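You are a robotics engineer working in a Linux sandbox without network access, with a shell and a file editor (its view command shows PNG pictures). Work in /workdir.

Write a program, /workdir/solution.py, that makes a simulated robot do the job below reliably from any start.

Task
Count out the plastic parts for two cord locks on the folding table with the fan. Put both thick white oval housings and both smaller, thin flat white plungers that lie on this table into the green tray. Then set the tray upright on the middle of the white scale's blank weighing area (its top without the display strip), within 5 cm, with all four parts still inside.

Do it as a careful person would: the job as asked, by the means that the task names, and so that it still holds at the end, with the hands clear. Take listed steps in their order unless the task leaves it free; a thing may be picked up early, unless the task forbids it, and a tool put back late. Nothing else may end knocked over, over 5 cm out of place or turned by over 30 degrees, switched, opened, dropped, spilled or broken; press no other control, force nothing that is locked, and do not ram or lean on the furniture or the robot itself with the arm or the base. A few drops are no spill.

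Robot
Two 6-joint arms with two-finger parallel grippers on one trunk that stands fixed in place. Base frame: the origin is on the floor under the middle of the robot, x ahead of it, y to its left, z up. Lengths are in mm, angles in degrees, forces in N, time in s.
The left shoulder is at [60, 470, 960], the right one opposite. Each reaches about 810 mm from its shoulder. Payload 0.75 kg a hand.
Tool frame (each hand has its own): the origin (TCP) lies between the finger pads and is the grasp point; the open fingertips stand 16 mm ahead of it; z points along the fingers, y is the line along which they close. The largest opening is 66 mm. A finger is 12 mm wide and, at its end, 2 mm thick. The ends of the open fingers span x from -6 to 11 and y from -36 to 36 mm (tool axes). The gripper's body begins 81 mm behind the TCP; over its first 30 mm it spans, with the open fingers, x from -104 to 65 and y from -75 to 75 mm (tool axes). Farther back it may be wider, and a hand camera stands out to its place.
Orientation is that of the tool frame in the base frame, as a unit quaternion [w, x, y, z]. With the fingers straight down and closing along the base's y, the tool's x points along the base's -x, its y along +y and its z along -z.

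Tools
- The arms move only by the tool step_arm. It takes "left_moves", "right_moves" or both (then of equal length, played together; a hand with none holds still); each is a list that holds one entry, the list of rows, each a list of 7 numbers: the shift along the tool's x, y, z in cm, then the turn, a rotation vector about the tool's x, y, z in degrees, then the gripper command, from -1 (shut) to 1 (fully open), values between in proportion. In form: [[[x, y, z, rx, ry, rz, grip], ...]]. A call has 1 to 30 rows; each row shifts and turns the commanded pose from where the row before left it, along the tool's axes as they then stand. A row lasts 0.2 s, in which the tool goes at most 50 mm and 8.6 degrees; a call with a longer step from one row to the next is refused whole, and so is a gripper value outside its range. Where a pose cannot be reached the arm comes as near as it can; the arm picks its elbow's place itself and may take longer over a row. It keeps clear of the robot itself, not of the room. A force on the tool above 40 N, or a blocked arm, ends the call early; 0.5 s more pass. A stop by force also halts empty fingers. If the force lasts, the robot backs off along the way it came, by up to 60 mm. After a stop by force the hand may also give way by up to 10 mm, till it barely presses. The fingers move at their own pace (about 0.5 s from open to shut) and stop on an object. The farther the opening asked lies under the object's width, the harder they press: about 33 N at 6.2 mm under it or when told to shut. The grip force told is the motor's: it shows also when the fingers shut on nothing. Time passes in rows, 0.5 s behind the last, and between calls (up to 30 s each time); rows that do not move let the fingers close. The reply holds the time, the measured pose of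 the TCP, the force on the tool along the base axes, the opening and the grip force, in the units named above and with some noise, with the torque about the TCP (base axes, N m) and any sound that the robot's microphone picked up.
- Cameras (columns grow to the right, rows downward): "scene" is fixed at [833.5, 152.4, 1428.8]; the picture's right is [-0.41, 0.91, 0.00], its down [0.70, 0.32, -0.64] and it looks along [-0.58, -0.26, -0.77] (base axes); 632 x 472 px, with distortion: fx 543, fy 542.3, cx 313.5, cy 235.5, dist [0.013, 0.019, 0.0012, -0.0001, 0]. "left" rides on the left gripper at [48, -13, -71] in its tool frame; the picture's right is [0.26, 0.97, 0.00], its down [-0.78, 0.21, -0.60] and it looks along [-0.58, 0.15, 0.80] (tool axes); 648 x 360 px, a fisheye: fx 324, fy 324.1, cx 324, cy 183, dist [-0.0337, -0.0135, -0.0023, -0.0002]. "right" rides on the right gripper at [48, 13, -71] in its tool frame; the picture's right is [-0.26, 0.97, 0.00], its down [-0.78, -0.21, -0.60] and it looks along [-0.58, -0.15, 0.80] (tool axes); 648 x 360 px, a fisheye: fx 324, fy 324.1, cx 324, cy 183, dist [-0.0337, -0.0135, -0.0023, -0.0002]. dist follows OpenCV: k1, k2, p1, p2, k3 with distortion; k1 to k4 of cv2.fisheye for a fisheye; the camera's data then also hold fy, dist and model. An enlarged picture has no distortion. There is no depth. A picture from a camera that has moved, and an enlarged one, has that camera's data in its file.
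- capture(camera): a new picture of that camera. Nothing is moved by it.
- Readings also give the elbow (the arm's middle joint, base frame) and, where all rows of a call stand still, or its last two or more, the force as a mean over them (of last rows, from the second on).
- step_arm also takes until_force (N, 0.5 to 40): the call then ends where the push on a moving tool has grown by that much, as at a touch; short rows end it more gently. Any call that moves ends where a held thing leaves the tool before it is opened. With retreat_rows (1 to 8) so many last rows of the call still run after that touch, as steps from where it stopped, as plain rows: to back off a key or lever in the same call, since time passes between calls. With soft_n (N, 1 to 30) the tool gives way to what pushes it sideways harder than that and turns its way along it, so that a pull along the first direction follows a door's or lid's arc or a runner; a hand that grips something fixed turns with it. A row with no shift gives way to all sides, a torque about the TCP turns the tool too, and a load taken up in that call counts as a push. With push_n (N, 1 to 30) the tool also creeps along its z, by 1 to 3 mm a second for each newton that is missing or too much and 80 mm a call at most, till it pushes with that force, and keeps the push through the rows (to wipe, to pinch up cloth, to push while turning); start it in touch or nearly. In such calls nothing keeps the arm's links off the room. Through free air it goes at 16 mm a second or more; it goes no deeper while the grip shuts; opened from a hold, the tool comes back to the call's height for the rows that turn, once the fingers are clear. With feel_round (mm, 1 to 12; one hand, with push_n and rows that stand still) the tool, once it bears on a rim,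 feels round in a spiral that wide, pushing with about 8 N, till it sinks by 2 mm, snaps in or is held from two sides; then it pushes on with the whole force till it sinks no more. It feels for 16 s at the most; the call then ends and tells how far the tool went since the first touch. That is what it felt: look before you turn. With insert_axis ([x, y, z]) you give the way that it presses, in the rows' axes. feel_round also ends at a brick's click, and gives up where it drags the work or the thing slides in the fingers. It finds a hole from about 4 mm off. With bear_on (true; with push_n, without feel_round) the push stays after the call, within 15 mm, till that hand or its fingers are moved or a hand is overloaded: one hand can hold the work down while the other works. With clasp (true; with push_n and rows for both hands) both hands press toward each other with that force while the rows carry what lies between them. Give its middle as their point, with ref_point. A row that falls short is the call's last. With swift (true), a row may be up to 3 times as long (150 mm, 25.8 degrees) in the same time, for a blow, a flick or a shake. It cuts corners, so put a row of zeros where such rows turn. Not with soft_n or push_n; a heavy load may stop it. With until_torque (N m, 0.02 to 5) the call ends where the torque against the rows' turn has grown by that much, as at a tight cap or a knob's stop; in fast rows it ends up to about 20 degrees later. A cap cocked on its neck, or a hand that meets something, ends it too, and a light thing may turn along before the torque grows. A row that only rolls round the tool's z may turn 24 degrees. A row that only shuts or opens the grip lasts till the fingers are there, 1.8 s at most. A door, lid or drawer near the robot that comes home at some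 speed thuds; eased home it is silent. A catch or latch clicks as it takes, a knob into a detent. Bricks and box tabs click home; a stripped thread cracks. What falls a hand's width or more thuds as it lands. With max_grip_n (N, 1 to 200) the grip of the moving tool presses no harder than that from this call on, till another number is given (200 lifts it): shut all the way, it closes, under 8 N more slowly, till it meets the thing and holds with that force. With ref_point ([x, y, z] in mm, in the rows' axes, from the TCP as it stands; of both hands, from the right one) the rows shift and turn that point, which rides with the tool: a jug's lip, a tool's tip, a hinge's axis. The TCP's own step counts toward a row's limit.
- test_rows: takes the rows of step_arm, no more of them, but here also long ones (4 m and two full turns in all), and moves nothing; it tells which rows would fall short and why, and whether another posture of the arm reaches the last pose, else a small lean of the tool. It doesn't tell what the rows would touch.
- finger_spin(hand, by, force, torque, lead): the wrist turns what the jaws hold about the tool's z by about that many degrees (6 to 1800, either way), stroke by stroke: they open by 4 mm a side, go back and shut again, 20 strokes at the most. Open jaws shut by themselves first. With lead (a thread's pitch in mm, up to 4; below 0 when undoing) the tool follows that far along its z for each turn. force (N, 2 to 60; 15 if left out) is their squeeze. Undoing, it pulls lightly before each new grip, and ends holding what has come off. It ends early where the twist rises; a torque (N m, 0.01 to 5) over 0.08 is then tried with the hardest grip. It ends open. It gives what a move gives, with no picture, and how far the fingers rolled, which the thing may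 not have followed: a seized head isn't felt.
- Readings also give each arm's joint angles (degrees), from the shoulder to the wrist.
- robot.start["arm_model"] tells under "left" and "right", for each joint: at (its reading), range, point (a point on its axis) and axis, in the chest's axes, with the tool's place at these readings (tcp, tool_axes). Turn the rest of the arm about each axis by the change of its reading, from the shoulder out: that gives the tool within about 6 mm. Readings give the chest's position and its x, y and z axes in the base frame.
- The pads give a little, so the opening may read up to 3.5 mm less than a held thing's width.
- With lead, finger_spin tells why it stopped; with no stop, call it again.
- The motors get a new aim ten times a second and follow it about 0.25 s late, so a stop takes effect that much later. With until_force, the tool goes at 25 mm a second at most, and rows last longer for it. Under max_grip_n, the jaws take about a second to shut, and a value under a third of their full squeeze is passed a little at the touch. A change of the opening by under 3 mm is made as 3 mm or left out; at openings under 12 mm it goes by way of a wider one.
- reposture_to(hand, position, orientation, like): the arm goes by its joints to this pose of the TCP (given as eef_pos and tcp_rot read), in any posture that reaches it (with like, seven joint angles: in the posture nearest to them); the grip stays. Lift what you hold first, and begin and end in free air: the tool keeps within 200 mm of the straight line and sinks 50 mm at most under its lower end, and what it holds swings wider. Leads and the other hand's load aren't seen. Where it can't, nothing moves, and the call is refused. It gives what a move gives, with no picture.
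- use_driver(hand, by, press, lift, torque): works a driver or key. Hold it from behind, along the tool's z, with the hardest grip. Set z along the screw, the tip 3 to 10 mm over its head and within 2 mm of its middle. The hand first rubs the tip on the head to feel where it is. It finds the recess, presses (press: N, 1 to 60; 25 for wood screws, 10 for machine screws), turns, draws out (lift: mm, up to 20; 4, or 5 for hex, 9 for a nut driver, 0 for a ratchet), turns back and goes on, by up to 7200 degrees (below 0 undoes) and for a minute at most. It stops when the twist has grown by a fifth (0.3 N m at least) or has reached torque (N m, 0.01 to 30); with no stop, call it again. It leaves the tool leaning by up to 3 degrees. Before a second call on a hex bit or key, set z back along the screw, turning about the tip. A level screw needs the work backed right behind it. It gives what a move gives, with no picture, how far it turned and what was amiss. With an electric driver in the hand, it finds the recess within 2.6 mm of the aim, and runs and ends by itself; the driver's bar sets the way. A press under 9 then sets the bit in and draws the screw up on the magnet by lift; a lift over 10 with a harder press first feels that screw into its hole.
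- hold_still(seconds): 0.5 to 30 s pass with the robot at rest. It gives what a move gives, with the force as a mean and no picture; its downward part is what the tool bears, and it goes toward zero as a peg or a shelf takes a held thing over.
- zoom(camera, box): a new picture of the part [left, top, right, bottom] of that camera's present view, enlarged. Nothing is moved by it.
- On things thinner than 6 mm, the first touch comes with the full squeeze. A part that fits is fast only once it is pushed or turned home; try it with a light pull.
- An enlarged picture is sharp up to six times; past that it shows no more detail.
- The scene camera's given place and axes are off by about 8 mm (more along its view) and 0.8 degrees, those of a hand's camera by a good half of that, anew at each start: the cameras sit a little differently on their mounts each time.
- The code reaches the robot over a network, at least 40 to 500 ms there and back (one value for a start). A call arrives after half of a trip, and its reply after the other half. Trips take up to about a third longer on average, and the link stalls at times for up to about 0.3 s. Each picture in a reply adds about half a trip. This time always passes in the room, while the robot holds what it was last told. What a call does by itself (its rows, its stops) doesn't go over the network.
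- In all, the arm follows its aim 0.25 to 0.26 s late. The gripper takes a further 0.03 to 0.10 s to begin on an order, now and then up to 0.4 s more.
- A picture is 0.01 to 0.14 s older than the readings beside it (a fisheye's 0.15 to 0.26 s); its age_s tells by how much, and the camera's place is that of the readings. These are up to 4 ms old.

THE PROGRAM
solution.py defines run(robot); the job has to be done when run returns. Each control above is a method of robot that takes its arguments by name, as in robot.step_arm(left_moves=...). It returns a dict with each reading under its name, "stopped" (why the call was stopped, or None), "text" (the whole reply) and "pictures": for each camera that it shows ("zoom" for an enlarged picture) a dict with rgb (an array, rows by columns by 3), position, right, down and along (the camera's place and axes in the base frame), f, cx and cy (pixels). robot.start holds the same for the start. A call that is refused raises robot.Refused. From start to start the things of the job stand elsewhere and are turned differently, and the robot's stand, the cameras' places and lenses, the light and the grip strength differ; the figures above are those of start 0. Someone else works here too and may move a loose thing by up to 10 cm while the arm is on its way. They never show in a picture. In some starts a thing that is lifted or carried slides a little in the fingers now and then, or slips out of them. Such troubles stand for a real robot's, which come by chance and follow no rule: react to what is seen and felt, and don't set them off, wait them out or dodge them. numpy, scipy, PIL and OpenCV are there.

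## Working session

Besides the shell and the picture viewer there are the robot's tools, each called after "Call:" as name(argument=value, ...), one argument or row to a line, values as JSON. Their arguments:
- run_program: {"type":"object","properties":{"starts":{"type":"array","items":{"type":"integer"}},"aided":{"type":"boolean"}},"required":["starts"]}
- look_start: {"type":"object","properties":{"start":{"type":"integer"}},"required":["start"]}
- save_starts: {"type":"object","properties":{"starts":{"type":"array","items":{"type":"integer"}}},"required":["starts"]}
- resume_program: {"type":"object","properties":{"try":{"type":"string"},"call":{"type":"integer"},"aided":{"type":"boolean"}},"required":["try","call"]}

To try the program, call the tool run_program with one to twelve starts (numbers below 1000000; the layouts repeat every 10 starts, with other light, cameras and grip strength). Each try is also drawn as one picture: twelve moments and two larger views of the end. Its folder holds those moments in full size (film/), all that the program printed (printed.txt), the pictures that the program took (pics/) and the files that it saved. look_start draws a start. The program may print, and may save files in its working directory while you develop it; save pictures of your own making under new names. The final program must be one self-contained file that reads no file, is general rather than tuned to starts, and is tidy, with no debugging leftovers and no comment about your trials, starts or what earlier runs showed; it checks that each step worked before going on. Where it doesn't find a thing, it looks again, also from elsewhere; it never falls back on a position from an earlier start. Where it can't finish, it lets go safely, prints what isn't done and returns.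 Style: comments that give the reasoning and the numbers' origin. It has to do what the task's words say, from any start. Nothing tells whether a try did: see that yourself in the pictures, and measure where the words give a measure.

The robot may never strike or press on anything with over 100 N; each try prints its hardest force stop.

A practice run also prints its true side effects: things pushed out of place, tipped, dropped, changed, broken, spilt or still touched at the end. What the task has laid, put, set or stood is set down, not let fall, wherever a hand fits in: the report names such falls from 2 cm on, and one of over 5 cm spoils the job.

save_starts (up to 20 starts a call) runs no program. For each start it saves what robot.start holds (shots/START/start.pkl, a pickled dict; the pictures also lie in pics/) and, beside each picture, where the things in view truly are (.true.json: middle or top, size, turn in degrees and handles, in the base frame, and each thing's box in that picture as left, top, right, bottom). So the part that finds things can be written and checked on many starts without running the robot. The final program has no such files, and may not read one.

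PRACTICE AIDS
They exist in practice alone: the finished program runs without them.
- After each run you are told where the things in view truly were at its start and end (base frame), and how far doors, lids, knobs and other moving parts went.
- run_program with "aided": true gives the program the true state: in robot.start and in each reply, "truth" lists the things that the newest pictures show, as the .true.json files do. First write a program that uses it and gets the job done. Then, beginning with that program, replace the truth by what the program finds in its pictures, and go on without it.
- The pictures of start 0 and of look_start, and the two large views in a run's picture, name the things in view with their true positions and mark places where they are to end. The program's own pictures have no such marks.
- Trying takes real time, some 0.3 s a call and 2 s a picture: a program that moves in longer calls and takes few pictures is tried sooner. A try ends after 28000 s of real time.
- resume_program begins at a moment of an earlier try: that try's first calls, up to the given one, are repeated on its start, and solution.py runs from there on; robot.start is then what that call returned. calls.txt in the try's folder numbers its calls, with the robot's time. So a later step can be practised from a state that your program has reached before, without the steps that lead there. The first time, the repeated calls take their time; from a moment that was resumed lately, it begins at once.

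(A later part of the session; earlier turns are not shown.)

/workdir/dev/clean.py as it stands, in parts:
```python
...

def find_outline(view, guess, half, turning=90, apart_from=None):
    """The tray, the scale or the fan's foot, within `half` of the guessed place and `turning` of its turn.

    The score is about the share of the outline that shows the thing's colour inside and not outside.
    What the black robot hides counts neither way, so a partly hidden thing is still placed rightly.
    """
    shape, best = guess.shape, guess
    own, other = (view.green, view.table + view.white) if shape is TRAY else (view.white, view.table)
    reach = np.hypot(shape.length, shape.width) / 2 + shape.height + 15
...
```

Call:
run_program(
  starts=[2,4,5,7,8,9],
  aided=true,
)

```text
start 2: the program ran to its end; ended at 355 s after 301 calls; force stops 0; side effects: none; picture: runs/010_start2/film.png
truly, at the start (base frame, mm): cord lock housing middle [276.0, -88.0, 704.0], turned -84.0 degrees; pass tray top [463.0, -114.0, 704.0], turned -85.0 degrees; cord lock plunger middle [378.0, -61.0, 702.0], turned 173.0 degrees; cord lock housing middle [344.0, -206.0, 704.0], turned -66.0 degrees; cord lock plunger middle [357.0, -161.0, 702.0], turned 165.0 degrees; green parts tray middle [463.0, -114.0, 717.0], turned -85.0 degrees; kitchen scale pan top [488.0, 140.0, 718.0], turned -90.0 degrees; kitchen scale tare button middle [384.0, 85.0, 719.0], slid to -0.0 (shut 0.0, open 2.0); kitchen scale middle [470.0, 140.0, 709.0], turned -90.0 degrees; desk fan vanes middle [696.0, -256.0, 965.0], turned to -0.0 degrees (shut 0.0, open 180.0); desk fan middle [689.0, -215.0, 899.0], turned 10.0 degrees; beaker of tea middle [400.0, -500.0, 753.0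], turned -90.0 degrees; spray bottle trigger middle [406.0, -614.0, 925.0], turned to -0.0 degrees (shut 0.0, open 20.0); desk fan speed dial middle [701.0, -284.0, 747.0], turned to 0.0 degrees (shut 0.0, open 120.0); folding table middle [550.0, -251.0, 350.0], turned -84.0 degrees
truly, at the end (base frame, mm): cord lock housing middle [475.0, 154.0, 726.0], turned -70.0 degrees; pass tray top [493.0, 136.0, 722.0], turned -81.0 degrees; cord lock plunger middle [509.0, 180.0, 724.0], turned -124.0 degrees; cord lock housing middle [510.0, 121.0, 726.0], turned 171.0 degrees; cord lock plunger middle [526.0, 143.0, 724.0], turned 108.0 degrees; green parts tray middle [493.0, 136.0, 735.0], turned -81.0 degrees; kitchen scale pan top [488.0, 140.0, 718.0], turned -90.0 degrees; beaker of tea middle [400.0, -500.0, 753.0], turned -90.0 degrees; kitchen scale tare button middle [384.0, 85.0, 719.0], slid to -0.0 (shut 0.0, open 2.0); kitchen scale middle [470.0, 140.0, 709.0], turned -90.0 degrees; desk fan vanes middle [696.0, -256.0, 965.0], turned to 0.0 degrees (shut 0.0, open 180.0); folding table middle [550.0, -251.0, 350.0], turned -84.0 degrees
truly, parts that move: kitchen scale tare button slides from 0 (shut) to 2 (open) mm: -0 at the start, -0 to -0 on the way, -0 at the end; desk fan vanes turns from 0 (shut) to 180 (open) degrees: -0 at the start, -0 to -0 on the way, 0 at the end; spray bottle trigger turns from 0 (shut) to 20 (open) degrees: -0 at the start, -0 to -0 on the way, -0 at the end; desk fan speed dial turns from 0 (shut) to 120 (open) degrees: 0 at the start, 0 to 0 on the way, 0 at the end
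Done: the tray stands on the scale with the four parts in it.
calls 301 pics 81 sim 355 real 573 cpu 59

start 4: the program ran to its end; ended at 312 s after 251 calls; force stops 0; side effects: none; picture: runs/010_start4/film.png
truly, at the start (base frame, mm): cord lock housing middle [266.0, 125.0, 704.0], turned 155.0 degrees; pass tray top [407.0, -51.0, 704.0], turned 84.0 degrees; cord lock plunger middle [383.0, -186.0, 702.0], turned 166.0 degrees; cord lock housing middle [312.0, -162.0, 704.0], turned -1.0 degrees; cord lock plunger middle [308.0, -49.0, 702.0], turned -58.0 degrees; green parts tray middle [407.0, -51.0, 717.0], turned 84.0 degrees; kitchen scale pan top [438.0, 140.0, 718.0], turned -90.0 degrees; kitchen scale tare button middle [334.0, 85.0, 719.0], slid to -0.0 (shut 0.0, open 2.0); desk fan vanes middle [646.0, -256.0, 965.0], turned to -0.0 degrees (shut 0.0, open 180.0); kitchen scale middle [420.0, 140.0, 709.0], turned -90.0 degrees; desk fan middle [639.0, -215.0, 899.0], turned 10.0 degrees; beaker of tea middle [350.0, -500.0, 753.0], turned -90.0 degrees; folding table middle [499.0, -251.0, 350.0], turned -84.0 degrees; desk fan speed dial middle [651.0, -284.0, 747.0], turned to 0.0 degrees (shut 0.0, open 120.0); spray bottle trigger middle [356.0, -614.0, 925.0], turned to -0.0 degrees (shut 0.0, open 20.0); spray bottle middle [360.0, -650.0, 835.0], turned -84.0 degrees
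truly, at the end (base frame, mm): cord lock housing middle [438.0, 123.0, 726.0], turned 92.0 degrees; pass tray top [439.0, 125.0, 722.0], turned 84.0 degrees; cord lock plunger middle [453.0, 167.0, 724.0], turned 143.0 degrees; cord lock housing middle [460.0, 146.0, 726.0], turned 19.0 degrees; cord lock plunger middle [428.0, 86.0, 724.0], turned -9.0 degrees; green parts tray middle [439.0, 125.0, 735.0], turned 84.0 degrees; kitchen scale pan top [438.0, 140.0, 718.0], turned -90.0 degrees; beaker of tea middle [350.0, -500.0, 753.0], turned -90.0 degrees; kitchen scale tare button middle [334.0, 85.0, 719.0], slid to -0.0 (shut 0.0, open 2.0); kitchen scale middle [420.0, 140.0, 709.0], turned -90.0 degrees; spray bottle trigger middle [356.0, -614.0, 925.0], turned to -0.0 degrees (shut 0.0, open 20.0); desk fan vanes middle [646.0, -256.0, 965.0], turned to 0.0 degrees (shut 0.0, open 180.0); spray bottle middle [360.0, -650.0, 835.0], turned -84.0 degrees; desk fan middle [639.0, -215.0, 899.0], turned 10.0 degrees; folding table middle [499.0, -251.0, 350.0], turned -84.0 degrees; desk fan speed dial middle [651.0, -284.0, 747.0], turned to 0.0 degrees (shut 0.0, open 120.0)
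truly, parts that move: kitchen scale tare button slides from 0 (shut) to 2 (open) mm: -0 at the start, -0 to -0 on the way, -0 at the end; desk fan vanes turns from 0 (shut) to 180 (open) degrees: -0 at the start, -0 to -0 on the way, 0 at the end; desk fan speed dial turns from 0 (shut) to 120 (open) degrees: 0 at the start, 0 to 0 on the way, 0 at the end; spray bottle trigger turns from 0 (shut) to 20 (open) degrees: -0 at the start, -0 to -0 on the way, -0 at the end
Done: the tray stands on the scale with the four parts in it.
calls 251 pics 71 sim 312 real 514 cpu 59

start 5: the program ran to its end; ended at 1161 s after 881 calls; force stops 0; side effects: none; picture: runs/010_start5/film.png
truly, at the start (base frame, mm): cord lock housing middle [301.0, 93.0, 704.0], turned 81.0 degrees; pass tray top [464.0, -31.0, 704.0], turned 86.0 degrees; cord lock plunger middle [358.0, -184.0, 702.0], turned -86.0 degrees; cord lock housing middle [453.0, -153.0, 704.0], turned -128.0 degrees; cord lock plunger middle [387.0, -53.0, 702.0], turned 59.0 degrees; green parts tray middle [464.0, -31.0, 717.0], turned 86.0 degrees; kitchen scale pan top [488.0, 190.0, 718.0], turned -90.0 degrees; beaker of tea middle [400.0, -450.0, 753.0], turned -90.0 degrees; desk fan vanes middle [696.0, -206.0, 965.0], turned to -0.0 degrees (shut 0.0, open 180.0); desk fan middle [689.0, -165.0, 899.0], turned 10.0 degrees; kitchen scale tare button middle [384.0, 135.0, 719.0], slid to -0.0 (shut 0.0, open 2.0); desk fan speed dial middle [701.0, -234.0, 747.0], turned to 0.0 degrees (shut 0.0, open 120.0); folding table middle [549.0, -201.0, 350.0], turned -84.0 degrees; kitchen scale middle [470.0, 190.0, 709.0], turned -90.0 degrees; spray bottle middle [410.0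, -600.0, 835.0], turned -84.0 degrees; dish cloth middle [671.0, -491.0, 701.0], its own corners [[505.0, -344.0, 701.0], [524.0, -646.0, 702.0], [827.0, -633.0, 701.0], [809.0, -331.0, 703.0]], 100% lying open
truly, at the end (base frame, mm): cord lock housing middle [478.0, -33.0, 708.0], turned 100.0 degrees; pass tray top [461.0, -43.0, 704.0], turned 87.0 degrees; cord lock plunger middle [457.0, -61.0, 706.0], turned -74.0 degrees; cord lock housing middle [481.0, -124.0, 704.0], turned -110.0 degrees; cord lock plunger middle [446.0, -77.0, 706.0], turned -44.0 degrees; green parts tray middle [461.0, -43.0, 717.0], turned 87.0 degrees; kitchen scale pan top [488.0, 190.0, 718.0], turned -90.0 degrees; kitchen scale tare button middle [384.0, 135.0, 719.0], slid to -0.0 (shut 0.0, open 2.0); kitchen scale middle [470.0, 190.0, 709.0], turned -90.0 degrees; desk fan vanes middle [696.0, -206.0, 965.0], turned to 0.0 degrees (shut 0.0, open 180.0); desk fan middle [689.0, -165.0, 899.0], turned 10.0 degrees; beaker of tea middle [400.0, -450.0, 753.0], turned -90.0 degrees; folding table middle [549.0, -201.0, 350.0], turned -84.0 degrees; desk fan speed dial middle [701.0, -234.0, 747.0], turned to 0.0 degrees (shut 0.0, open 120.0); spray bottle trigger middle [406.0, -564.0, 925.0], turned to -0.0 degrees (shut 0.0, open 20.0)
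truly, parts that move: desk fan vanes turns from 0 (shut) to 180 (open) degrees: -0 at the start, -0 to -0 on the way, 0 at the end; kitchen scale tare button slides from 0 (shut) to 2 (open) mm: -0 at the start, -0 to -0 on the way, -0 at the end; desk fan speed dial turns from 0 (shut) to 120 (open) degrees: 0 at the start, 0 to 0 on the way, 0 at the end; spray bottle trigger turns from 0 (shut) to 20 (open) degrees: -0 at the start, -0 to -0 on the way, -0 at the end
Setback: the fingers are shut on nothing
Setback: the fingers are shut on nothing
Setback: the fingers are shut on nothing
Setback: the fingers are shut on nothing
Setback: the fingers are shut on nothing
Setback: the fingers are shut on nothing
Setback: no part lies where one was seen
Setback: no part lies where one was seen
Setback: there is no safe way to look at the part
Setback: there is no safe way to look at the part
Setback: a part is nowhere to be seen
Setback: there is no safe way to look at the part
Setback: there is no safe way to look at the part
Setback: there is no safe way to look at the part
Setback: there is no safe way to look at the part
Setback: a part is nowhere to be seen
Setback: there is no safe way to look at the part
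Not done: 1 housing(s) not seen in the tray.
Not done: the tray is not on the middle of the scale's weighing area.
calls 881 pics 521 sim 1159 real 1713 cpu 249

start 7: the program ran to its end; ended at 310 s after 244 calls; force stops 0; side effects: none; picture: runs/010_start7/film.png
truly, at the start (base frame, mm): cord lock housing middle [279.0, -48.0, 704.0], turned 19.0 degrees; pass tray top [376.0, -74.0, 704.0], turned 95.0 degrees; cord lock plunger middle [326.0, -209.0, 702.0], turned 127.0 degrees; cord lock housing middle [432.0, -238.0, 704.0], turned -79.0 degrees; cord lock plunger middle [329.0, 30.0, 702.0], turned -83.0 degrees; green parts tray middle [376.0, -74.0, 717.0], turned 95.0 degrees; kitchen scale pan top [438.0, 190.0, 718.0], turned -90.0 degrees; desk fan vanes middle [646.0, -206.0, 965.0], turned to -0.0 degrees (shut 0.0, open 180.0); beaker of tea middle [350.0, -450.0, 753.0], turned -90.0 degrees; kitchen scale tare button middle [334.0, 135.0, 719.0], slid to -0.0 (shut 0.0, open 2.0); desk fan middle [639.0, -165.0, 899.0], turned 10.0 degrees; kitchen scale middle [420.0, 190.0, 709.0], turned -90.0 degrees; desk fan speed dial middle [651.0, -234.0, 747.0], turned to 0.0 degrees (shut 0.0, open 120.0); folding table middle [500.0, -201.0, 350.0], turned -84.0 degrees; spray bottle middle [360.0, -600.0, 835.0], turned -84.0 degrees; dish cloth middle [621.0, -491.0, 701.0], its own corners [[455.0, -343.0, 701.0], [474.0, -646.0, 702.0], [777.0, -633.0, 701.0], [759.0, -331.0, 703.0]], 100% lying open
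truly, at the end (base frame, mm): cord lock housing middle [431.0, 162.0, 726.0], turned 54.0 degrees; pass tray top [436.0, 180.0, 722.0], turned 95.0 degrees; cord lock plunger middle [411.0, 194.0, 724.0], turned 111.0 degrees; cord lock housing middle [457.0, 183.0, 726.0], turned -68.0 degrees; cord lock plunger middle [442.0, 214.0, 724.0], turned -121.0 degrees; green parts tray middle [436.0, 180.0, 735.0], turned 95.0 degrees; kitchen scale pan top [438.0, 190.0, 718.0], turned -90.0 degrees; beaker of tea middle [350.0, -450.0, 753.0], turned -90.0 degrees; kitchen scale tare button middle [334.0, 135.0, 719.0], slid to -0.0 (shut 0.0, open 2.0); kitchen scale middle [420.0, 190.0, 709.0], turned -90.0 degrees; spray bottle middle [360.0, -600.0, 835.0], turned -84.0 degrees; desk fan vanes middle [646.0, -206.0, 965.0], turned to 0.0 degrees (shut 0.0, open 180.0); desk fan middle [639.0, -165.0, 899.0], turned 10.0 degrees; folding table middle [500.0, -201.0, 350.0], turned -84.0 degrees; desk fan speed dial middle [651.0, -234.0, 747.0], turned to 0.0 degrees (shut 0.0, open 120.0)
truly, parts that move: desk fan vanes turns from 0 (shut) to 180 (open) degrees: -0 at the start, -0 to -0 on the way, 0 at the end; kitchen scale tare button slides from 0 (shut) to 2 (open) mm: -0 at the start, -0 to -0 on the way, -0 at the end; desk fan speed dial turns from 0 (shut) to 120 (open) degrees: 0 at the start, 0 to 0 on the way, 0 at the end; spray bottle trigger turns from 0 (shut) to 20 (open) degrees: -0 at the start, -0 to -0 on the way, -0 at the end
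Done: the tray stands on the scale with the four parts in it.
calls 244 pics 70 sim 310 real 512 cpu 59

start 8: the program ran to its end; ended at 368 s after 259 calls; force stops 0; side effects: none; picture: runs/010_start8/film.png
truly, at the start (base frame, mm): cord lock housing middle [437.0, 114.0, 704.0], turned -158.0 degrees; pass tray top [478.0, -2.0, 704.0], turned -90.0 degrees; cord lock plunger middle [404.0, -185.0, 702.0], turned 65.0 degrees; cord lock housing middle [476.0, -195.0, 704.0], turned 137.0 degrees; cord lock plunger middle [368.0, -30.0, 702.0], turned -102.0 degrees; green parts tray middle [478.0, -2.0, 717.0], turned -90.0 degrees; kitchen scale pan top [538.0, 240.0, 718.0], turned -90.0 degrees; kitchen scale tare button middle [434.0, 185.0, 719.0], slid to -0.0 (shut 0.0, open 2.0); beaker of tea middle [450.0, -400.0, 753.0], turned -90.0 degrees; spray bottle trigger middle [456.0, -514.0, 925.0], turned to -0.0 degrees (shut 0.0, open 20.0); kitchen scale middle [520.0, 240.0, 709.0], turned -90.0 degrees; desk fan vanes middle [746.0, -156.0, 965.0], turned to -0.0 degrees (shut 0.0, open 180.0); spray bottle middle [460.0, -550.0, 835.0], turned -84.0 degrees; desk fan middle [739.0, -115.0, 899.0], turned 10.0 degrees; folding table middle [600.0, -151.0, 350.0], turned -84.0 degrees; desk fan speed dial middle [751.0, -184.0, 747.0], turned to 0.0 degrees (shut 0.0, open 120.0)
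truly, at the end (base frame, mm): cord lock housing middle [532.0, 220.0, 726.0], turned 100.0 degrees; pass tray top [524.0, 216.0, 722.0], turned -88.0 degrees; cord lock plunger middle [511.0, 185.0, 724.0], turned 112.0 degrees; cord lock housing middle [549.0, 168.0, 726.0], turned -19.0 degrees; cord lock plunger middle [545.0, 254.0, 724.0], turned -41.0 degrees; green parts tray middle [524.0, 216.0, 735.0], turned -88.0 degrees; kitchen scale pan top [538.0, 240.0, 718.0], turned -90.0 degrees; spray bottle trigger middle [456.0, -514.0, 925.0], turned to -0.0 degrees (shut 0.0, open 20.0); beaker of tea middle [450.0, -400.0, 753.0], turned -90.0 degrees; kitchen scale tare button middle [434.0, 185.0, 719.0], slid to -0.0 (shut 0.0, open 2.0); kitchen scale middle [520.0, 240.0, 709.0], turned -90.0 degrees; spray bottle middle [460.0, -550.0, 835.0], turned -84.0 degrees
truly, parts that move: kitchen scale tare button slides from 0 (shut) to 2 (open) mm: -0 at the start, -0 to -0 on the way, -0 at the end; spray bottle trigger turns from 0 (shut) to 20 (open) degrees: -0 at the start, -0 to -0 on the way, -0 at the end; desk fan vanes turns from 0 (shut) to 180 (open) degrees: -0 at the start, -0 to -0 on the way, 0 at the end; desk fan speed dial turns from 0 (shut) to 120 (open) degrees: 0 at the start, 0 to 0 on the way, 0 at the end
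Done: the tray stands on the scale with the four parts in it.
calls 259 pics 72 sim 368 real 595 cpu 68

start 9: the program ran to its end; ended at 396 s after 280 calls; force stops 0; side effects: none; picture: runs/010_start9/film.png
truly, at the start (base frame, mm): cord lock housing middle [292.0, 128.0, 704.0], turned 44.0 degrees; pass tray top [432.0, 34.0, 704.0], turned 69.0 degrees; cord lock plunger middle [387.0, -109.0, 702.0], turned 104.0 degrees; cord lock housing middle [509.0, -177.0, 704.0], turned -32.0 degrees; cord lock plunger middle [393.0, 161.0, 702.0], turned -42.0 degrees; green parts tray middle [432.0, 34.0, 717.0], turned 69.0 degrees; kitchen scale pan top [488.0, 290.0, 718.0], turned -90.0 degrees; kitchen scale tare button middle [384.0, 235.0, 719.0], slid to -0.0 (shut 0.0, open 2.0); beaker of tea middle [400.0, -350.0, 753.0], turned -90.0 degrees; kitchen scale middle [470.0, 290.0, 709.0], turned -90.0 degrees; spray bottle trigger middle [406.0, -464.0, 925.0], turned to -0.0 degrees (shut 0.0, open 20.0); desk fan vanes middle [696.0, -106.0, 965.0], turned to -0.0 degrees (shut 0.0, open 180.0); desk fan middle [689.0, -65.0, 899.0], turned 10.0 degrees; desk fan speed dial middle [701.0, -134.0, 747.0], turned to 0.0 degrees (shut 0.0, open 120.0); folding table middle [550.0, -101.0, 350.0], turned -84.0 degrees; spray bottle middle [410.0, -500.0, 835.0], turned -84.0 degrees
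truly, at the end (base frame, mm): cord lock housing middle [496.0, 294.0, 726.0], turned -19.0 degrees; pass tray top [496.0, 279.0, 722.0], turned 67.0 degrees; cord lock plunger middle [474.0, 249.0, 724.0], turned 146.0 degrees; cord lock housing middle [501.0, 268.0, 726.0], turned 149.0 degrees; cord lock plunger middle [521.0, 287.0, 724.0], turned -17.0 degrees; green parts tray middle [496.0, 279.0, 735.0], turned 67.0 degrees; kitchen scale pan top [488.0, 290.0, 718.0], turned -90.0 degrees; spray bottle trigger middle [406.0, -464.0, 925.0], turned to -0.0 degrees (shut 0.0, open 20.0); beaker of tea middle [400.0, -350.0, 753.0], turned -90.0 degrees; kitchen scale tare button middle [384.0, 235.0, 719.0], slid to -0.0 (shut 0.0, open 2.0); spray bottle middle [410.0, -500.0, 835.0], turned -84.0 degrees; kitchen scale middle [470.0, 290.0, 709.0], turned -90.0 degrees
truly, parts that move: kitchen scale tare button slides from 0 (shut) to 2 (open) mm: -0 at the start, -0 to -0 on the way, -0 at the end; spray bottle trigger turns from 0 (shut) to 20 (open) degrees: -0 at the start, -0 to -0 on the way, -0 at the end; desk fan vanes turns from 0 (shut) to 180 (open) degrees: -0 at the start, -0 to -0 on the way, 0 at the end; desk fan speed dial turns from 0 (shut) to 120 (open) degrees: 0 at the start, 0 to 0 on the way, 0 at the end
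Setback: the fingers are shut on nothing
Done: the tray stands on the scale with the four parts in it.
calls 280 pics 81 sim 396 real 589 cpu 72
```

```bash
cd /workdir; grep -A13 '>> pick' runs/010_start5/log.txt | grep -v 'move\|next_step\|>> l\|cheapest' | cut -c1-190; echo; grep -B12 'SETBACK' runs/010_start9/log.txt | cut -c1-190
```

```text
>> pick  C(5.2 right P([301.6  95.8 700. ] h92 t30) 18  st529) call 25 t=48
   find_parts pic17 -> [housing(296,89 y83 b0 s0.85 err[-5 -4]) plunger(330,117 y231 b0 s0.58 err[29 24]!TYPE)]
   find_parts pic18 -> [housing(295,89 y84 b0 s0.81 err[-6 -4])]
   find_parts pic19 -> [housing(293,90 y86 b0 s0.79 err[-8 -3])]
   touch right [710.8, 710.2, 707.3, 705.7, 703.9, 702.1, 700.4, 700.4, 700.3] xyerr [1.1 2.3] z 700.3 F [-6.1 -7.1  5. ]
!! SETBACK the fingers are shut on nothing
--
>> pick  C(0.6 left P([295.5 100.  700. ] h-73 t10) 16  st482) call 56 t=92
   find_parts pic28 -> [housing(297,101 y107 b0 s0.94 err[-5 -1])]
   find_parts pic29 -> [housing(298,102 y107 b0 s0.93 err[-4  0])]
   find_parts pic30 -> [housing(298,102 y107 b0 s0.93 err[-4  0])]
   touch left [711.0, 708.8, 706.1, 703.0, 703.1, 703.1, 702.8] xyerr [ 1.5 -1.8] z 702.8 F [-4.9 10.   9.7]
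   grip left 0 -> 14.8 P([297.   98.8 702.8] h-73 t10)
--
>> pick  C(0.7 right P([ 363.8 -185.1  700. ] h9 t10) 18  st393) call 106 t=157
   find_parts pic46 -> [plunger(355,-174 y99 b0 s0.93 err[-3 10])]
   find_parts pic47 -> [plunger(354,-173 y99 b0 s0.94 err[-4 11])]
   find_parts pic48 -> [plunger(353,-173 y99 b0 s0.91 err[-5 11])]
   touch right [712.9, 710.4, 708.3, 704.9, 704.3, 703.0, 700.6, 700.6, 700.5] xyerr [0.2 0.5] z 700.5 F [ 1.   2.6 10.3]
   grip right 0 -> 17.4 P([ 353.  -172.3  700.6] h9 t10)
--
>> pick  C(22.9 right P([393. -47. 700.] h-6 t30) 20  st496) call 158 t=231
   find_parts pic60 -> [plunger(376,-34 y242 b0 s0.91 err[-10  19])]
   find_parts pic61 -> [plunger(376,-33 y242 b0 s0.90 err[-10  20])]
   find_parts pic62 -> [plunger(376,-35 y242 b0 s0.83 err[-12  18])]
   touch right [712.0, 707.6, 706.1, 705.6, 703.8, 703.7, 703.4, 703.3] xyerr [0.8 2.4] z 703.4 F [ 6.6 12.1  4. ]
!! SETBACK the fingers are shut on nothing
--
>> pick  C(41.1 left P([389.  -48.5 700. ] h-15 t30) 18  st547) call 189 t=281
   find_parts pic71 -> [plunger(385,-46 y257 b0 s0.85 err[-10   3])]
   find_parts pic72 -> [plunger(384,-45 y259 b0 s0.84 err[-11   4])]
   find_parts pic73 -> [plunger(385,-46 y259 b0 s0.82 err[-10   3])]
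   touch left [714.3, 709.8, 706.2, 705.5, 703.7, 701.9, 700.3, 700.5, 700.0] xyerr [ 0.8 -1.3] z 700.0 F [-4.   9.8  6.7]
!! SETBACK the fingers are shut on nothing
--
>> pick  C(9.7 right P([397.3 -41.5 700. ] h171 t20) 19  st515) call 224 t=329
   find_parts pic85 -> [plunger(398,-31 y255 b0 s0.87 err[ 1 16])]
   find_parts pic86 -> [plunger(396,-32 y253 b0 s0.77 err[-1 15])]
   find_parts pic87 -> [plunger(394,-33 y253 b0 s0.77 err[-3 14])]
   touch right [710.2, 709.4, 706.7, 704.3, 704.3, 704.4, 704.3] xyerr [1.8 2.7] z 704.5 F [10.2 18.6  3.4]
   grip right 0 -> 17.4 P([394.  -30.6 704.1] h171 t20)
--
>> pick  C(4.3 right P([ 448.6 -144.2  700. ] h52 t30) 16  st413) call 291 t=422
   find_parts pic110 -> [housing(443,-157 y52 b0 s0.84 err[-10  -4])]
   find_parts pic111 -> [housing(438,-160 y54 b0 s0.79 err[-15  -7])]
   find_parts pic112 -> [housing(436,-161 y53 b0 s0.76 err[-17  -8])]
   touch right [712.1, 710.2, 708.0, 706.0, 702.1, 700.8, 699.8, 697.5, 696.5, 696.3, 696.0] xyerr [1.2 0.6] z 696.1 F [ 4.9  6.2 -0.8]
!! SETBACK the fingers are shut on nothing
--
>> pick  C(12.4 right P([ 451.6 -143.2  700. ] h58 t30) 16  st419) call 330 t=475
   find_parts pic126 -> [housing(447,-159 y60 b0 s0.82 err[-11  -7])]
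   find_parts pic127 -> [plunger(446,-158 y60 b0 s0.76 err[-12  -6]!TYPE)]
   find_parts pic128 -> [housing(443,-161 y60 b0 s0.75 err[-15  -9])]
   touch right [709.9, 707.9, 705.3, 705.0, 704.4, 702.9, 700.6, 697.2, 696.1, 696.1, 696.2] xyerr [2.7 1.6] z 696.2 F [-0.6 -0.3  3.7]
!! SETBACK the fingers are shut on nothing
--
>> pick  C(19.1 right P([ 464.3 -124.   700. ] h58 t30) 18  st441) call 374 t=531
   find_parts pic147 -> [housing(459,-145 y66 b0 s0.82 err[-10  -5])]
   find_parts pic148 -> [housing(455,-149 y66 b0 s0.76 err[-14  -9])]
   find_parts pic149 -> [plunger(458,-144 y69 b0 s0.77 err[-11  -4]!TYPE)]
   touch right [710.8, 708.8, 706.8, 704.2, 702.9, 700.4, 698.5, 697.3, 697.1, 697.1] xyerr [2.7 0.6] z 697.0 F [-1.6 -1.6  5.8]
!! SETBACK the fingers are shut on nothing

   follow -> None
   find_parts pic27 -> [housing(498,-170 y144 b0 s0.87 err[-11   7])]
   cheapest -> C(15.5 right P([ 498.1 -169.6  700. ] h-36 t30) 16  st511)
>> pick  C(15.5 right P([ 498.1 -169.6  700. ] h-36 t30) 16  st511) call 71 t=107
   move right P([ 473.8 -152.   752. ] h-36 t30) err [ 0.1  0.8 -0.6] F [-12.5 -14.5   5.4] via P([ 407.4 -151.7  763.8] h-32 t25)
   find_parts pic29 -> [housing(494,-167 y143 b0 s0.84 err[-15  10])]
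   move right P([ 480.4 -157.1  729.4] h-36 t30) err [ 1.  -0.8  0.8] F [-11.6 -11.3   7.1] 
   find_parts pic30 -> [housing(494,-168 y143 b0 s0.81 err[-15   9])]
   move right P([ 493.6 -167.6  714. ] h-36 t30) err [-0.6  0.9 -0.6] F [-11.3 -10.5   6.8] 
   find_parts pic31 -> [housing(495,-168 y141 b0 s0.79 err[-14   9])]
   move right P([ 494.6 -168.1  711. ] h-36 t30) err [ 0.4 -0.7  0.7] F [-13.3 -11.7   6.5] 
   touch right [711.7, 709.5, 707.3, 705.5, 703.7, 701.6, 699.8, 699.8, 699.6] xyerr [2.2 2.1] z 699.6 F [-1.1 -3.8  4.2]
!! SETBACK the fingers are shut on nothing
```

```bash
cd /workdir; grep -B11 'SETBACK no part lies' runs/010_start5/log.txt | grep -v 'move'| cut -c1-170; grep -B8 'SETBACK there is no safe' runs/010_start5/log.txt | grep 'fetch\|find_parts' | cut -c1-170; echo; for s in 2 4 5 7 8 9; do grep -A1 HELD runs/010_start$s/log.txt | grep -v '^--' | paste - - | sed 's/.*true part \[[^]]*\]//; s/true tray \[[^]]*\]//; s/find_outline//; s/err\[.*//' ; done
```

```text
   find_outline pic164 -> tray(480,-52 y92 b0 s0.53 err[20 -8])
   find_outline pic165 -> tray(452,-53 y86 b0 s0.60 err[ -9 -10])
>> choose_grasp  right housing(493,-127 y69 b0 s0.87 err[12 -3])  call 414 t=582
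   cheapest -> C(7.3 right P([428.5 -90.  783.7] h-22 t20)   st508)
   find_outline pic167 -> tray(452,-54 y88 b0 s0.24 err[ -9 -12])
   find_outline pic168 -> tray(480,-52 y92 b0 s0.54 err[20 -8])
   follow -> None
   find_outline pic166 -> tray(460,-30 y90 b0 s0.35 err[-2 12])
   find_parts pic166 -> []
!! SETBACK no part lies where one was seen
--
>> watch  tray(461,-36 y92 b0 s0.44 err[0 6]) right call 452 t=633
   find_outline pic195 -> tray(480,-52 y92 b0 s0.51 err[20 -8])
   find_outline pic196 -> tray(466,-40 y174 b0 s0.25 err[4 4])
>> choose_grasp  right housing(496,-121 y69 b0 s0.84 err[15  3])  call 455 t=637
   cheapest -> C(7.6 right P([431.9 -84.1 783.7] h-21 t20)   st514)
   find_outline pic198 -> tray(480,-52 y92 b0 s0.51 err[20 -8])
   follow -> None
   find_outline pic197 -> tray(461,-30 y90 b0 s0.39 err[ 0 12])
   find_parts pic197 -> [plunger(447,-63 y129 b0 s0.69 err[-10  -2])]
!! SETBACK no part lies where one was seen
   find_parts pic223 -> []
   find_parts pic224 -> [plunger(846,-254 y287 b0 s0.70 err[ 365 -130]!TYPE)]
>> fetch  plunger(846,-254 y287 b0 s0.70 err[ 365 -130]!TYPE) call 491 t=684
   find_parts pic252 -> []
   find_parts pic253 -> [plunger(843,-256 y285 b0 s0.72 err[ 362 -132]!TYPE)]
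>> fetch  plunger(843,-256 y285 b0 s0.72 err[ 362 -132]!TYPE) call 528 t=726
   find_parts pic342 -> []
   find_parts pic343 -> [plunger(843,-255 y103 b0 s0.79 err[ 362 -131]!TYPE)]
>> fetch  plunger(843,-255 y103 b0 s0.79 err[ 362 -131]!TYPE) call 648 t=877
   find_parts pic372 -> []
   find_parts pic373 -> [plunger(843,-255 y285 b0 s0.73 err[ 362 -131]!TYPE)]
>> fetch  plunger(843,-255 y285 b0 s0.73 err[ 362 -131]!TYPE) call 686 t=919
   find_parts pic399 -> []
   find_parts pic400 -> [plunger(843,-255 y105 b0 s0.76 err[ 362 -131]!TYPE)]
>> fetch  plunger(843,-255 y105 b0 s0.76 err[ 362 -131]!TYPE) call 721 t=961
   find_parts pic428 -> []
   find_parts pic429 -> [plunger(844,-256 y283 b0 s0.75 err[ 363 -132]!TYPE)]
>> fetch  plunger(844,-256 y283 b0 s0.75 err[ 363 -132]!TYPE) call 758 t=1002
   find_parts pic518 -> []
   find_parts pic519 -> [plunger(842,-255 y105 b0 s0.75 err[ 361 -131]!TYPE)]
>> fetch  plunger(842,-255 y105 b0 s0.75 err[ 361 -131]!TYPE) call 878 t=1153

 tilt 16 foot 745.0  => tray in arm frame [ 462.7 -107.1] believed [468.5 -99.5]	    pic21 -> tray(470,-112 y-82 b0 s0.32 
 tilt 2 foot 746.0  => tray in arm frame [ 463.4 -113.6] believed [ 462.5 -114.5]	    pic34 -> tray(460,-116 y-82 b0 s0.29 
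 tilt 2 foot 753.0  => tray in arm frame [ 462.8 -115. ] believed [ 470. -107.]	    pic47 -> tray(467,-114 y-82 b0 s0.34 
 tilt 10 foot 747.0  => tray in arm frame [ 467.7 -118.1] believed [ 468.5 -117.5]	    pic60 -> tray(466,-118 y-82 b0 s0.37 
 tilt 39 foot 737.0  => tray in arm frame [408.6 -52.3] believed [401.  -45.5]	    pic20 -> tray(404,-65 y82 b0 s0.14 
 tilt 3 foot 749.0  => tray in arm frame [403.9 -42. ] believed [401.  -39.5]	    pic33 -> tray(401,-47 y87 b0 s0.30 
 tilt 9 foot 740.0  => tray in arm frame [396.4 -52.2] believed [390.5 -44. ]	    pic47 -> tray(400,-44 y86 b0 s0.31 
 tilt 24 foot 743.0  => tray in arm frame [389.  -49.9] believed [389.  -36.5]	    pic60 -> tray(388,-47 y86 b0 s0.32 
 tilt 40 foot 741.0  => tray in arm frame [465.7 -31.4] believed [474.5 -20. ]	    pic32 -> tray(460,-40 y90 b0 s0.15 
 tilt 6 foot 745.0  => tray in arm frame [452.8 -13.8] believed [465.5 -15.5]	    pic50 -> tray(458,-17 y90 b0 s0.29 
 tilt 26 foot 755.0  => tray in arm frame [456.2 -26. ] believed [470. -14.]	    pic90 -> tray(461,-29 y92 b0 s0.37 
 tilt 2 foot 748.0  => tray in arm frame [372.8 -79.5] believed [381.5 -78.5]	    pic20 -> tray(377,-72 y-81 b0 s0.26 
 tilt 8 foot 743.0  => tray in arm frame [376.1 -70.8] believed [381.5 -92. ]	    pic33 -> tray(377,-72 y-90 b0 s0.32 
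 tilt 9 foot 745.0  => tray in arm frame [378.1 -85.2] believed [386. -92.]	    pic46 -> tray(383,-90 y-87 b0 s0.36 
 tilt 21 foot 744.0  => tray in arm frame [382.  -89.7] believed [ 393.5 -105.5]	    pic59 -> tray(383,-95 y-86 b0 s0.42 
 tilt 28 foot 745.0  => tray in arm frame [483.7   3.7] believed [468.5   5.5]	    pic20 -> tray(480,6 y-90 b0 s0.44 
 tilt 16 foot 744.0  => tray in arm frame [467.4   7.2] believed [479.  10.]	    pic33 -> tray(476,4 y-90 b0 s0.21 
 tilt 37 foot 742.0  => tray in arm frame [467.3   0.5] believed [480.5  -0.5]	    pic46 -> tray(472,-0 y-90 b0 s0.28 
 tilt 21 foot 749.0  => tray in arm frame [461.5 -18.2] believed [474.5 -15.5]	    pic60 -> tray(462,-17 y-90 b0 s0.39 
 tilt 10 foot 748.0  => tray in arm frame [429.2  33.9] believed [429.5  29.5]	    pic20 -> tray(428,34 y63 b0 s0.33 
 tilt 8 foot 745.0  => tray in arm frame [428.2  41.4] believed [426.5  35.5]	    pic44 -> tray(432,52 y64 b0 s0.25 
 tilt 3 foot 746.0  => tray in arm frame [421.2  42.5] believed [423.5  37. ]	    pic57 -> tray(422,40 y63 b0 s0.30 
 tilt 7 foot 748.0  => tray in arm frame [418.6  38.6] believed [414.5  40. ]	    pic70 -> tray(416,43 y68 b0 s0.39 
```

```bash
cd /workdir; for s in 2 8; do echo == $s; sed -n '/>> carry_tray/,$p' runs/010_start$s/log.txt | grep -v 'cheapest -> C([-0-9.]* [a-z]* P([^)]*)   st\|find_parts\|>> look\|>> insp\|>> watch\|move .* via' | cut -c1-150 | sed 's/TRUTH moved green parts tray \[[^]]*\]/T/; s/ F \[.*//' | awk '/ move /{m=$0;next}{print}' ; done; for s in 4 7 9; do echo == $s; sed -n '/>> carry_tray/,$p' runs/010_start$s/log.txt | grep 'find_outline\|cheapest.*, \|follow -> s' | cut -c1-150; done
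```

```text
== 2
>> carry_tray  call 214 t=237
>> find_again  pic63 scale(482,112 y-2 b0 s0.87 err[ 12 -28]) call 217 t=245
   find_outline pic63 -> scale(479,120 y-3 b0 s0.73 err[  9 -20])
   find_outline pic63 -> tray(473,-162 y-88 b0 s0.17 err[  6 -30])
>> choose_tray_move  call 217 t=245
   cheapest -> None
   cheapest -> C(2.0 right P([ 421.7 -132.3  712.5] h98 t12)  (270, 0, -1, 0) st464)
   find_outline pic64 -> scale(479,118 y-3 b0 s0.47 err[  9 -22])
   find_outline pic65 -> scale(484,168 y-2 b0 s0.55 err[14 28])
>> grasp_tray  right [270 0 -1 0] call 220 t=249
   find_outline pic66 -> tray(466,-124 y-80 b0 s0.41 err[-2  8])
   find_outline pic67 -> tray(470,-116 y-80 b0 s0.34 err[ 3 16])
   T -> [479.0, -128.0, 719.0] -83.0 tilt 1 foot 700.0
   grip right 0 -> 2.0 P([ 428.5 -122.4  711.3] h100 t12)
   T -> [479.0, -128.0, 756.0] -83.0 tilt 1 foot 738.0
   T -> [479.0, -129.0, 759.0] -83.0 tilt 1 foot 740.0
   find_outline pic68 -> scale(480,168 y-2 b0 s0.45 err[10 28])
   follow -> None
   T -> [447.0, -120.0, 759.0] -83.0 tilt 1 foot 740.0
   T -> [418.0, -105.0, 751.0] -82.0 tilt 9 foot 725.0
   T -> [389.0, -94.0, 760.0] -83.0 tilt 1 foot 740.0
   find_outline pic69 -> scale(474,170 y3 b0 s0.39 err[ 4 30])
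   follow -> scale(470,122 y2 b0 s0.73 err[  0 -18])
   find_outline pic70 -> scale(474,169 y2 b0 s0.40 err[ 4 29])
   follow -> None
   T -> [389.0, -94.0, 727.0] -82.0 tilt 1 foot 707.0
   T -> [389.0, -95.0, 721.0] -83.0 tilt 1 foot 701.0
   touch right [720.5, 719.5, 718.4, 717.2, 714.0, 713.1, 713.0, 712.0, 712.3, 712.2] xyerr [1.4 1.6] z 712.2
   grip right 14 -> 13.7 P([335.9 -90.3 707.8] h101 t12)
   grip right 28 -> 27.7 P([335.9 -91.4 707.2] h101 t12)
>> next_step  call 251 t=284
>> find_again  pic71 tray(378,-82 y-80 b0 s0.34 err[-13  12]) call 256 t=293
   find_outline pic71 -> tray(388,-85 y-81 b0 s0.44 err[-2  9])
>> carry_tray  call 257 t=293
>> find_again  pic73 scale(470,122 y2 b0 s0.73 err[  0 -18]) call 260 t=301
   find_outline pic73 -> scale(478,127 y-3 b0 s0.89 err[  8 -13])
   find_outline pic73 -> tray(386,-108 y-87 b0 s0.53 err[ -6 -14])
>> choose_tray_move  call 260 t=301
   cheapest -> C(8.2 left P([387.7 -24.8 714.1] h14 t25)  (180, 0, -1, 22) st528)
   find_outline pic74 -> scale(486,152 y3 b0 s0.24 err[16 12])
   find_outline pic75 -> scale(484,168 y-2 b0 s0.55 err[14 28])
>> grasp_tray  left [180 0 -1 22] call 262 t=301
   find_outline pic76 -> tray(387,-114 y-84 b0 s0.33 err[ -4 -20])
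   find_outline pic77 -> tray(387,-104 y-84 b0 s0.29 err[ -4 -10])
   T -> [394.0, -97.0, 718.0] -81.0 tilt 0 foot 700.0
   grip left 0 -> 2.0 P([391.1 -45.  714.9] h11 t25)
   T -> [393.0, -94.0, 749.0] -81.0 tilt 1 foot 730.0
   T -> [393.0, -95.0, 758.0] -81.0 tilt 1 foot 740.0
   find_outline pic78 -> scale(476,169 y4 b0 s0.38 err[ 6 29])
   follow -> scale(472,132 y3 b0 s0.89 err[ 2 -8])
   T -> [404.0, -66.0, 759.0] -80.0 tilt 1 foot 739.0
   T -> [419.0, -36.0, 758.0] -80.0 tilt 1 foot 740.0
   T -> [430.0, -8.0, 760.0] -81.0 tilt 1 foot 741.0
   T -> [444.0, 22.0, 758.0] -80.0 tilt 1 foot 740.0
   T -> [455.0, 51.0, 758.0] -81.0 tilt 1 foot 739.0
   T -> [466.0, 77.0, 758.0] -80.0 tilt 2 foot 738.0
   T -> [479.0, 110.0, 758.0] -81.0 tilt 2 foot 738.0
   T -> [491.0, 135.0, 756.0] -81.0 tilt 2 foot 736.0
   find_outline pic79 -> scale(478,163 y-2 b0 s0.41 err[ 8 23])
   follow -> None
   T -> [491.0, 137.0, 747.0] -81.0 tilt 2 foot 727.0
   touch left [744.9, 742.6, 739.5, 738.3, 736.2, 736.4, 735.4, 735.2, 735.1] xyerr [ 2.8 -1.2] z 734.9
   grip left 14 -> 13.7 P([493.9 193.4 732.7] h11 t26)
   grip left 28 -> 27.7 P([492.9 193.7 731.9] h11 t25)
>> next_step  call 295 t=344
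>> find_again  pic80 tray(489,132 y-84 b18 s0.29 err[-4 -4]) call 299 t=350
   find_outline pic80 -> tray(498,120 y-84 b18 s0.34 err[  5 -16])
>> find_again  pic80 scale(472,132 y3 b0 s0.89 err[ 2 -8]) call 299 t=350
   find_outline pic80 -> scale(479,121 y-3 b0 s0.58 err[  9 -19])
   find_outline pic80 -> tray(498,120 y-84 b18 s0.34 err[  5 -16])
== 8
>> carry_tray  call 215 t=297
>> find_again  pic63 scale(506,248 y-2 b0 s0.30 err[-14   8]) call 218 t=307
   find_outline pic63 -> scale(500,234 y-2 b0 s0.81 err[-20  -6])
   find_outline pic63 -> tray(442,-40 y-92 b0 s0.31 err[-26 -14])
>> choose_tray_move  call 218 t=307
   cheapest -> C(16.0 left P([428.4 -27.1 714.1] h-95 t25)  (270, 0, 1, 22) st535)
   find_outline pic64 -> scale(554,206 y-92 b0 s0.20 err[ 34 -34])
   find_outline pic65 -> scale(530,242 y0 b0 s0.81 err[10  2])
>> grasp_tray  left [270 0 1 22] call 220 t=307
   find_outline pic66 -> tray(462,-6 y-88 b0 s0.52 err[-4 20])
   find_outline pic67 -> tray(464,-4 y-88 b0 s0.33 err[-3 22])
   T -> [465.0, -26.0, 721.0] -88.0 tilt 4 foot 700.0
   grip left 0 -> 1.9 P([421.  -12.8 714.8] h-93 t25)
   T -> [464.0, -25.0, 757.0] -88.0 tilt 4 foot 736.0
   T -> [463.0, -25.0, 763.0] -88.0 tilt 4 foot 741.0
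   find_outline pic68 -> scale(530,242 y0 b0 s0.80 err[10  2])
   follow -> None
   T -> [472.0, 9.0, 763.0] -88.0 tilt 4 foot 741.0
   T -> [480.0, 43.0, 763.0] -88.0 tilt 4 foot 740.0
   T -> [488.0, 77.0, 762.0] -88.0 tilt 4 foot 740.0
   T -> [497.0, 111.0, 762.0] -88.0 tilt 4 foot 740.0
   T -> [507.0, 147.0, 762.0] -88.0 tilt 4 foot 739.0
   T -> [515.0, 181.0, 762.0] -88.0 tilt 5 foot 738.0
   T -> [522.0, 216.0, 760.0] -88.0 tilt 4 foot 736.0
   find_outline pic69 -> scale(530,242 y0 b0 s0.56 err[10  2])
   follow -> None
   T -> [519.0, 217.0, 746.0] -89.0 tilt 4 foot 723.0
   touch left [743.4, 741.3, 739.8, 737.9, 737.5, 737.3, 735.2, 735.2, 735.1] xyerr [2.4 0.1] z 735.1
   T -> [524.0, 216.0, 735.0] -88.0 tilt 0 foot 718.0
   grip left 14 -> 13.9 P([477.4 223.5 735.2] h-93 t26)
   grip left 28 -> 27.7 P([477.1 223.4 735.2] h-94 t26)
>> next_step  call 252 t=353
>> find_again  pic70 tray(518,233 y-88 b18 s0.33 err[-6 17]) call 255 t=359
   find_outline pic70 -> tray(506,217 y-90 b18 s0.61 err[-18   1])
>> find_again  pic71 tray(506,217 y-90 b18 s0.61 err[-18   1]) call 257 t=362
   find_outline pic71 -> tray(507,212 y-90 b18 s0.73 err[-17  -4])
>> find_again  pic71 scale(500,234 y-2 b0 s0.81 err[-20  -6]) call 257 t=362
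   find_outline pic71 -> scale(500,234 y-3 b0 s0.64 err[-20  -6])
   find_outline pic71 -> tray(507,212 y-90 b18 s0.73 err[-17  -4])
== 4
   find_outline pic63 -> scale(410,122 y0 b0 s0.86 err[-10 -18])
   find_outline pic63 -> tray(390,-62 y86 b0 s0.40 err[ -2 -18])
   cheapest -> C(2.7 left P([338.5 -40.5 713. ] h-96 t17)  (90, 0, 1, 12) st527)
   find_outline pic64 -> scale(485,217 y87 b0 s0.28 err[65 77])
   find_outline pic65 -> scale(419,138 y0 b0 s0.72 err[-1 -2])
   find_outline pic66 -> tray(390,-58 y86 b0 s0.53 err[ -2 -14])
   find_outline pic67 -> tray(388,-52 y86 b0 s0.52 err[-4 -8])
   find_outline pic68 -> scale(419,138 y0 b0 s0.72 err[-1 -2])
   find_outline pic69 -> scale(418,136 y0 b0 s0.41 err[-2 -4])
   find_outline pic70 -> tray(430,114 y82 b18 s0.49 err[-10 -12])
   find_outline pic70 -> scale(412,122 y0 b0 s0.67 err[ -8 -18])
   find_outline pic70 -> tray(430,114 y82 b18 s0.49 err[-10 -12])
== 7
   find_outline pic62 -> scale(412,192 y4 b0 s0.79 err[-8  2])
   find_outline pic62 -> tray(401,-100 y-78 b0 s0.18 err[19 -4])
   cheapest -> C(14.6 left P([384.2 -50.3 714.1] h3 t25)  (180, 15, -1, 22) st540)
   find_outline pic63 -> scale(414,97 y-6 b0 s0.31 err[ -6 -93])
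   find_outline pic64 -> scale(420,175 y0 b0 s0.89 err[  0 -15])
   find_outline pic65 -> tray(374,-84 y-80 b0 s0.63 err[-8 10])
   find_outline pic66 -> tray(378,-88 y-80 b0 s0.47 err[-4  8])
   find_outline pic67 -> scale(420,175 y0 b0 s0.88 err[  0 -15])
   find_outline pic68 -> scale(420,175 y0 b0 s0.67 err[  0 -15])
   find_outline pic69 -> tray(428,184 y-82 b18 s0.46 err[-8  4])
   find_outline pic69 -> scale(412,190 y3 b0 s0.68 err[-8  0])
   find_outline pic69 -> tray(428,184 y-82 b18 s0.46 err[-8  4])
== 9
   find_outline pic73 -> scale(468,283 y-3 b0 s0.96 err[-2 -7])
   find_outline pic73 -> tray(398,42 y66 b0 s0.45 err[-19  -6])
   cheapest -> C(4.3 left P([375.1  67.9 713. ] h-113 t17)  (90, 0, 1, -12) st500)
   find_outline pic74 -> scale(576,346 y-96 b0 s0.33 err[106  56])
   find_outline pic75 -> scale(479,274 y0 b0 s0.77 err[  9 -16])
   find_outline pic76 -> tray(413,46 y64 b0 s0.63 err[-4 -1])
   find_outline pic77 -> tray(414,44 y64 b0 s0.49 err[-2 -2])
   find_outline pic78 -> scale(479,274 y0 b0 s0.77 err[  9 -16])
   find_outline pic79 -> scale(480,274 y0 b0 s0.50 err[ 10 -16])
   find_outline pic80 -> tray(491,272 y64 b18 s0.48 err[-5 -7])
   find_outline pic80 -> scale(468,284 y-3 b0 s0.68 err[-2 -6])
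   find_outline pic80 -> tray(491,272 y64 b18 s0.48 err[-5 -7])
```

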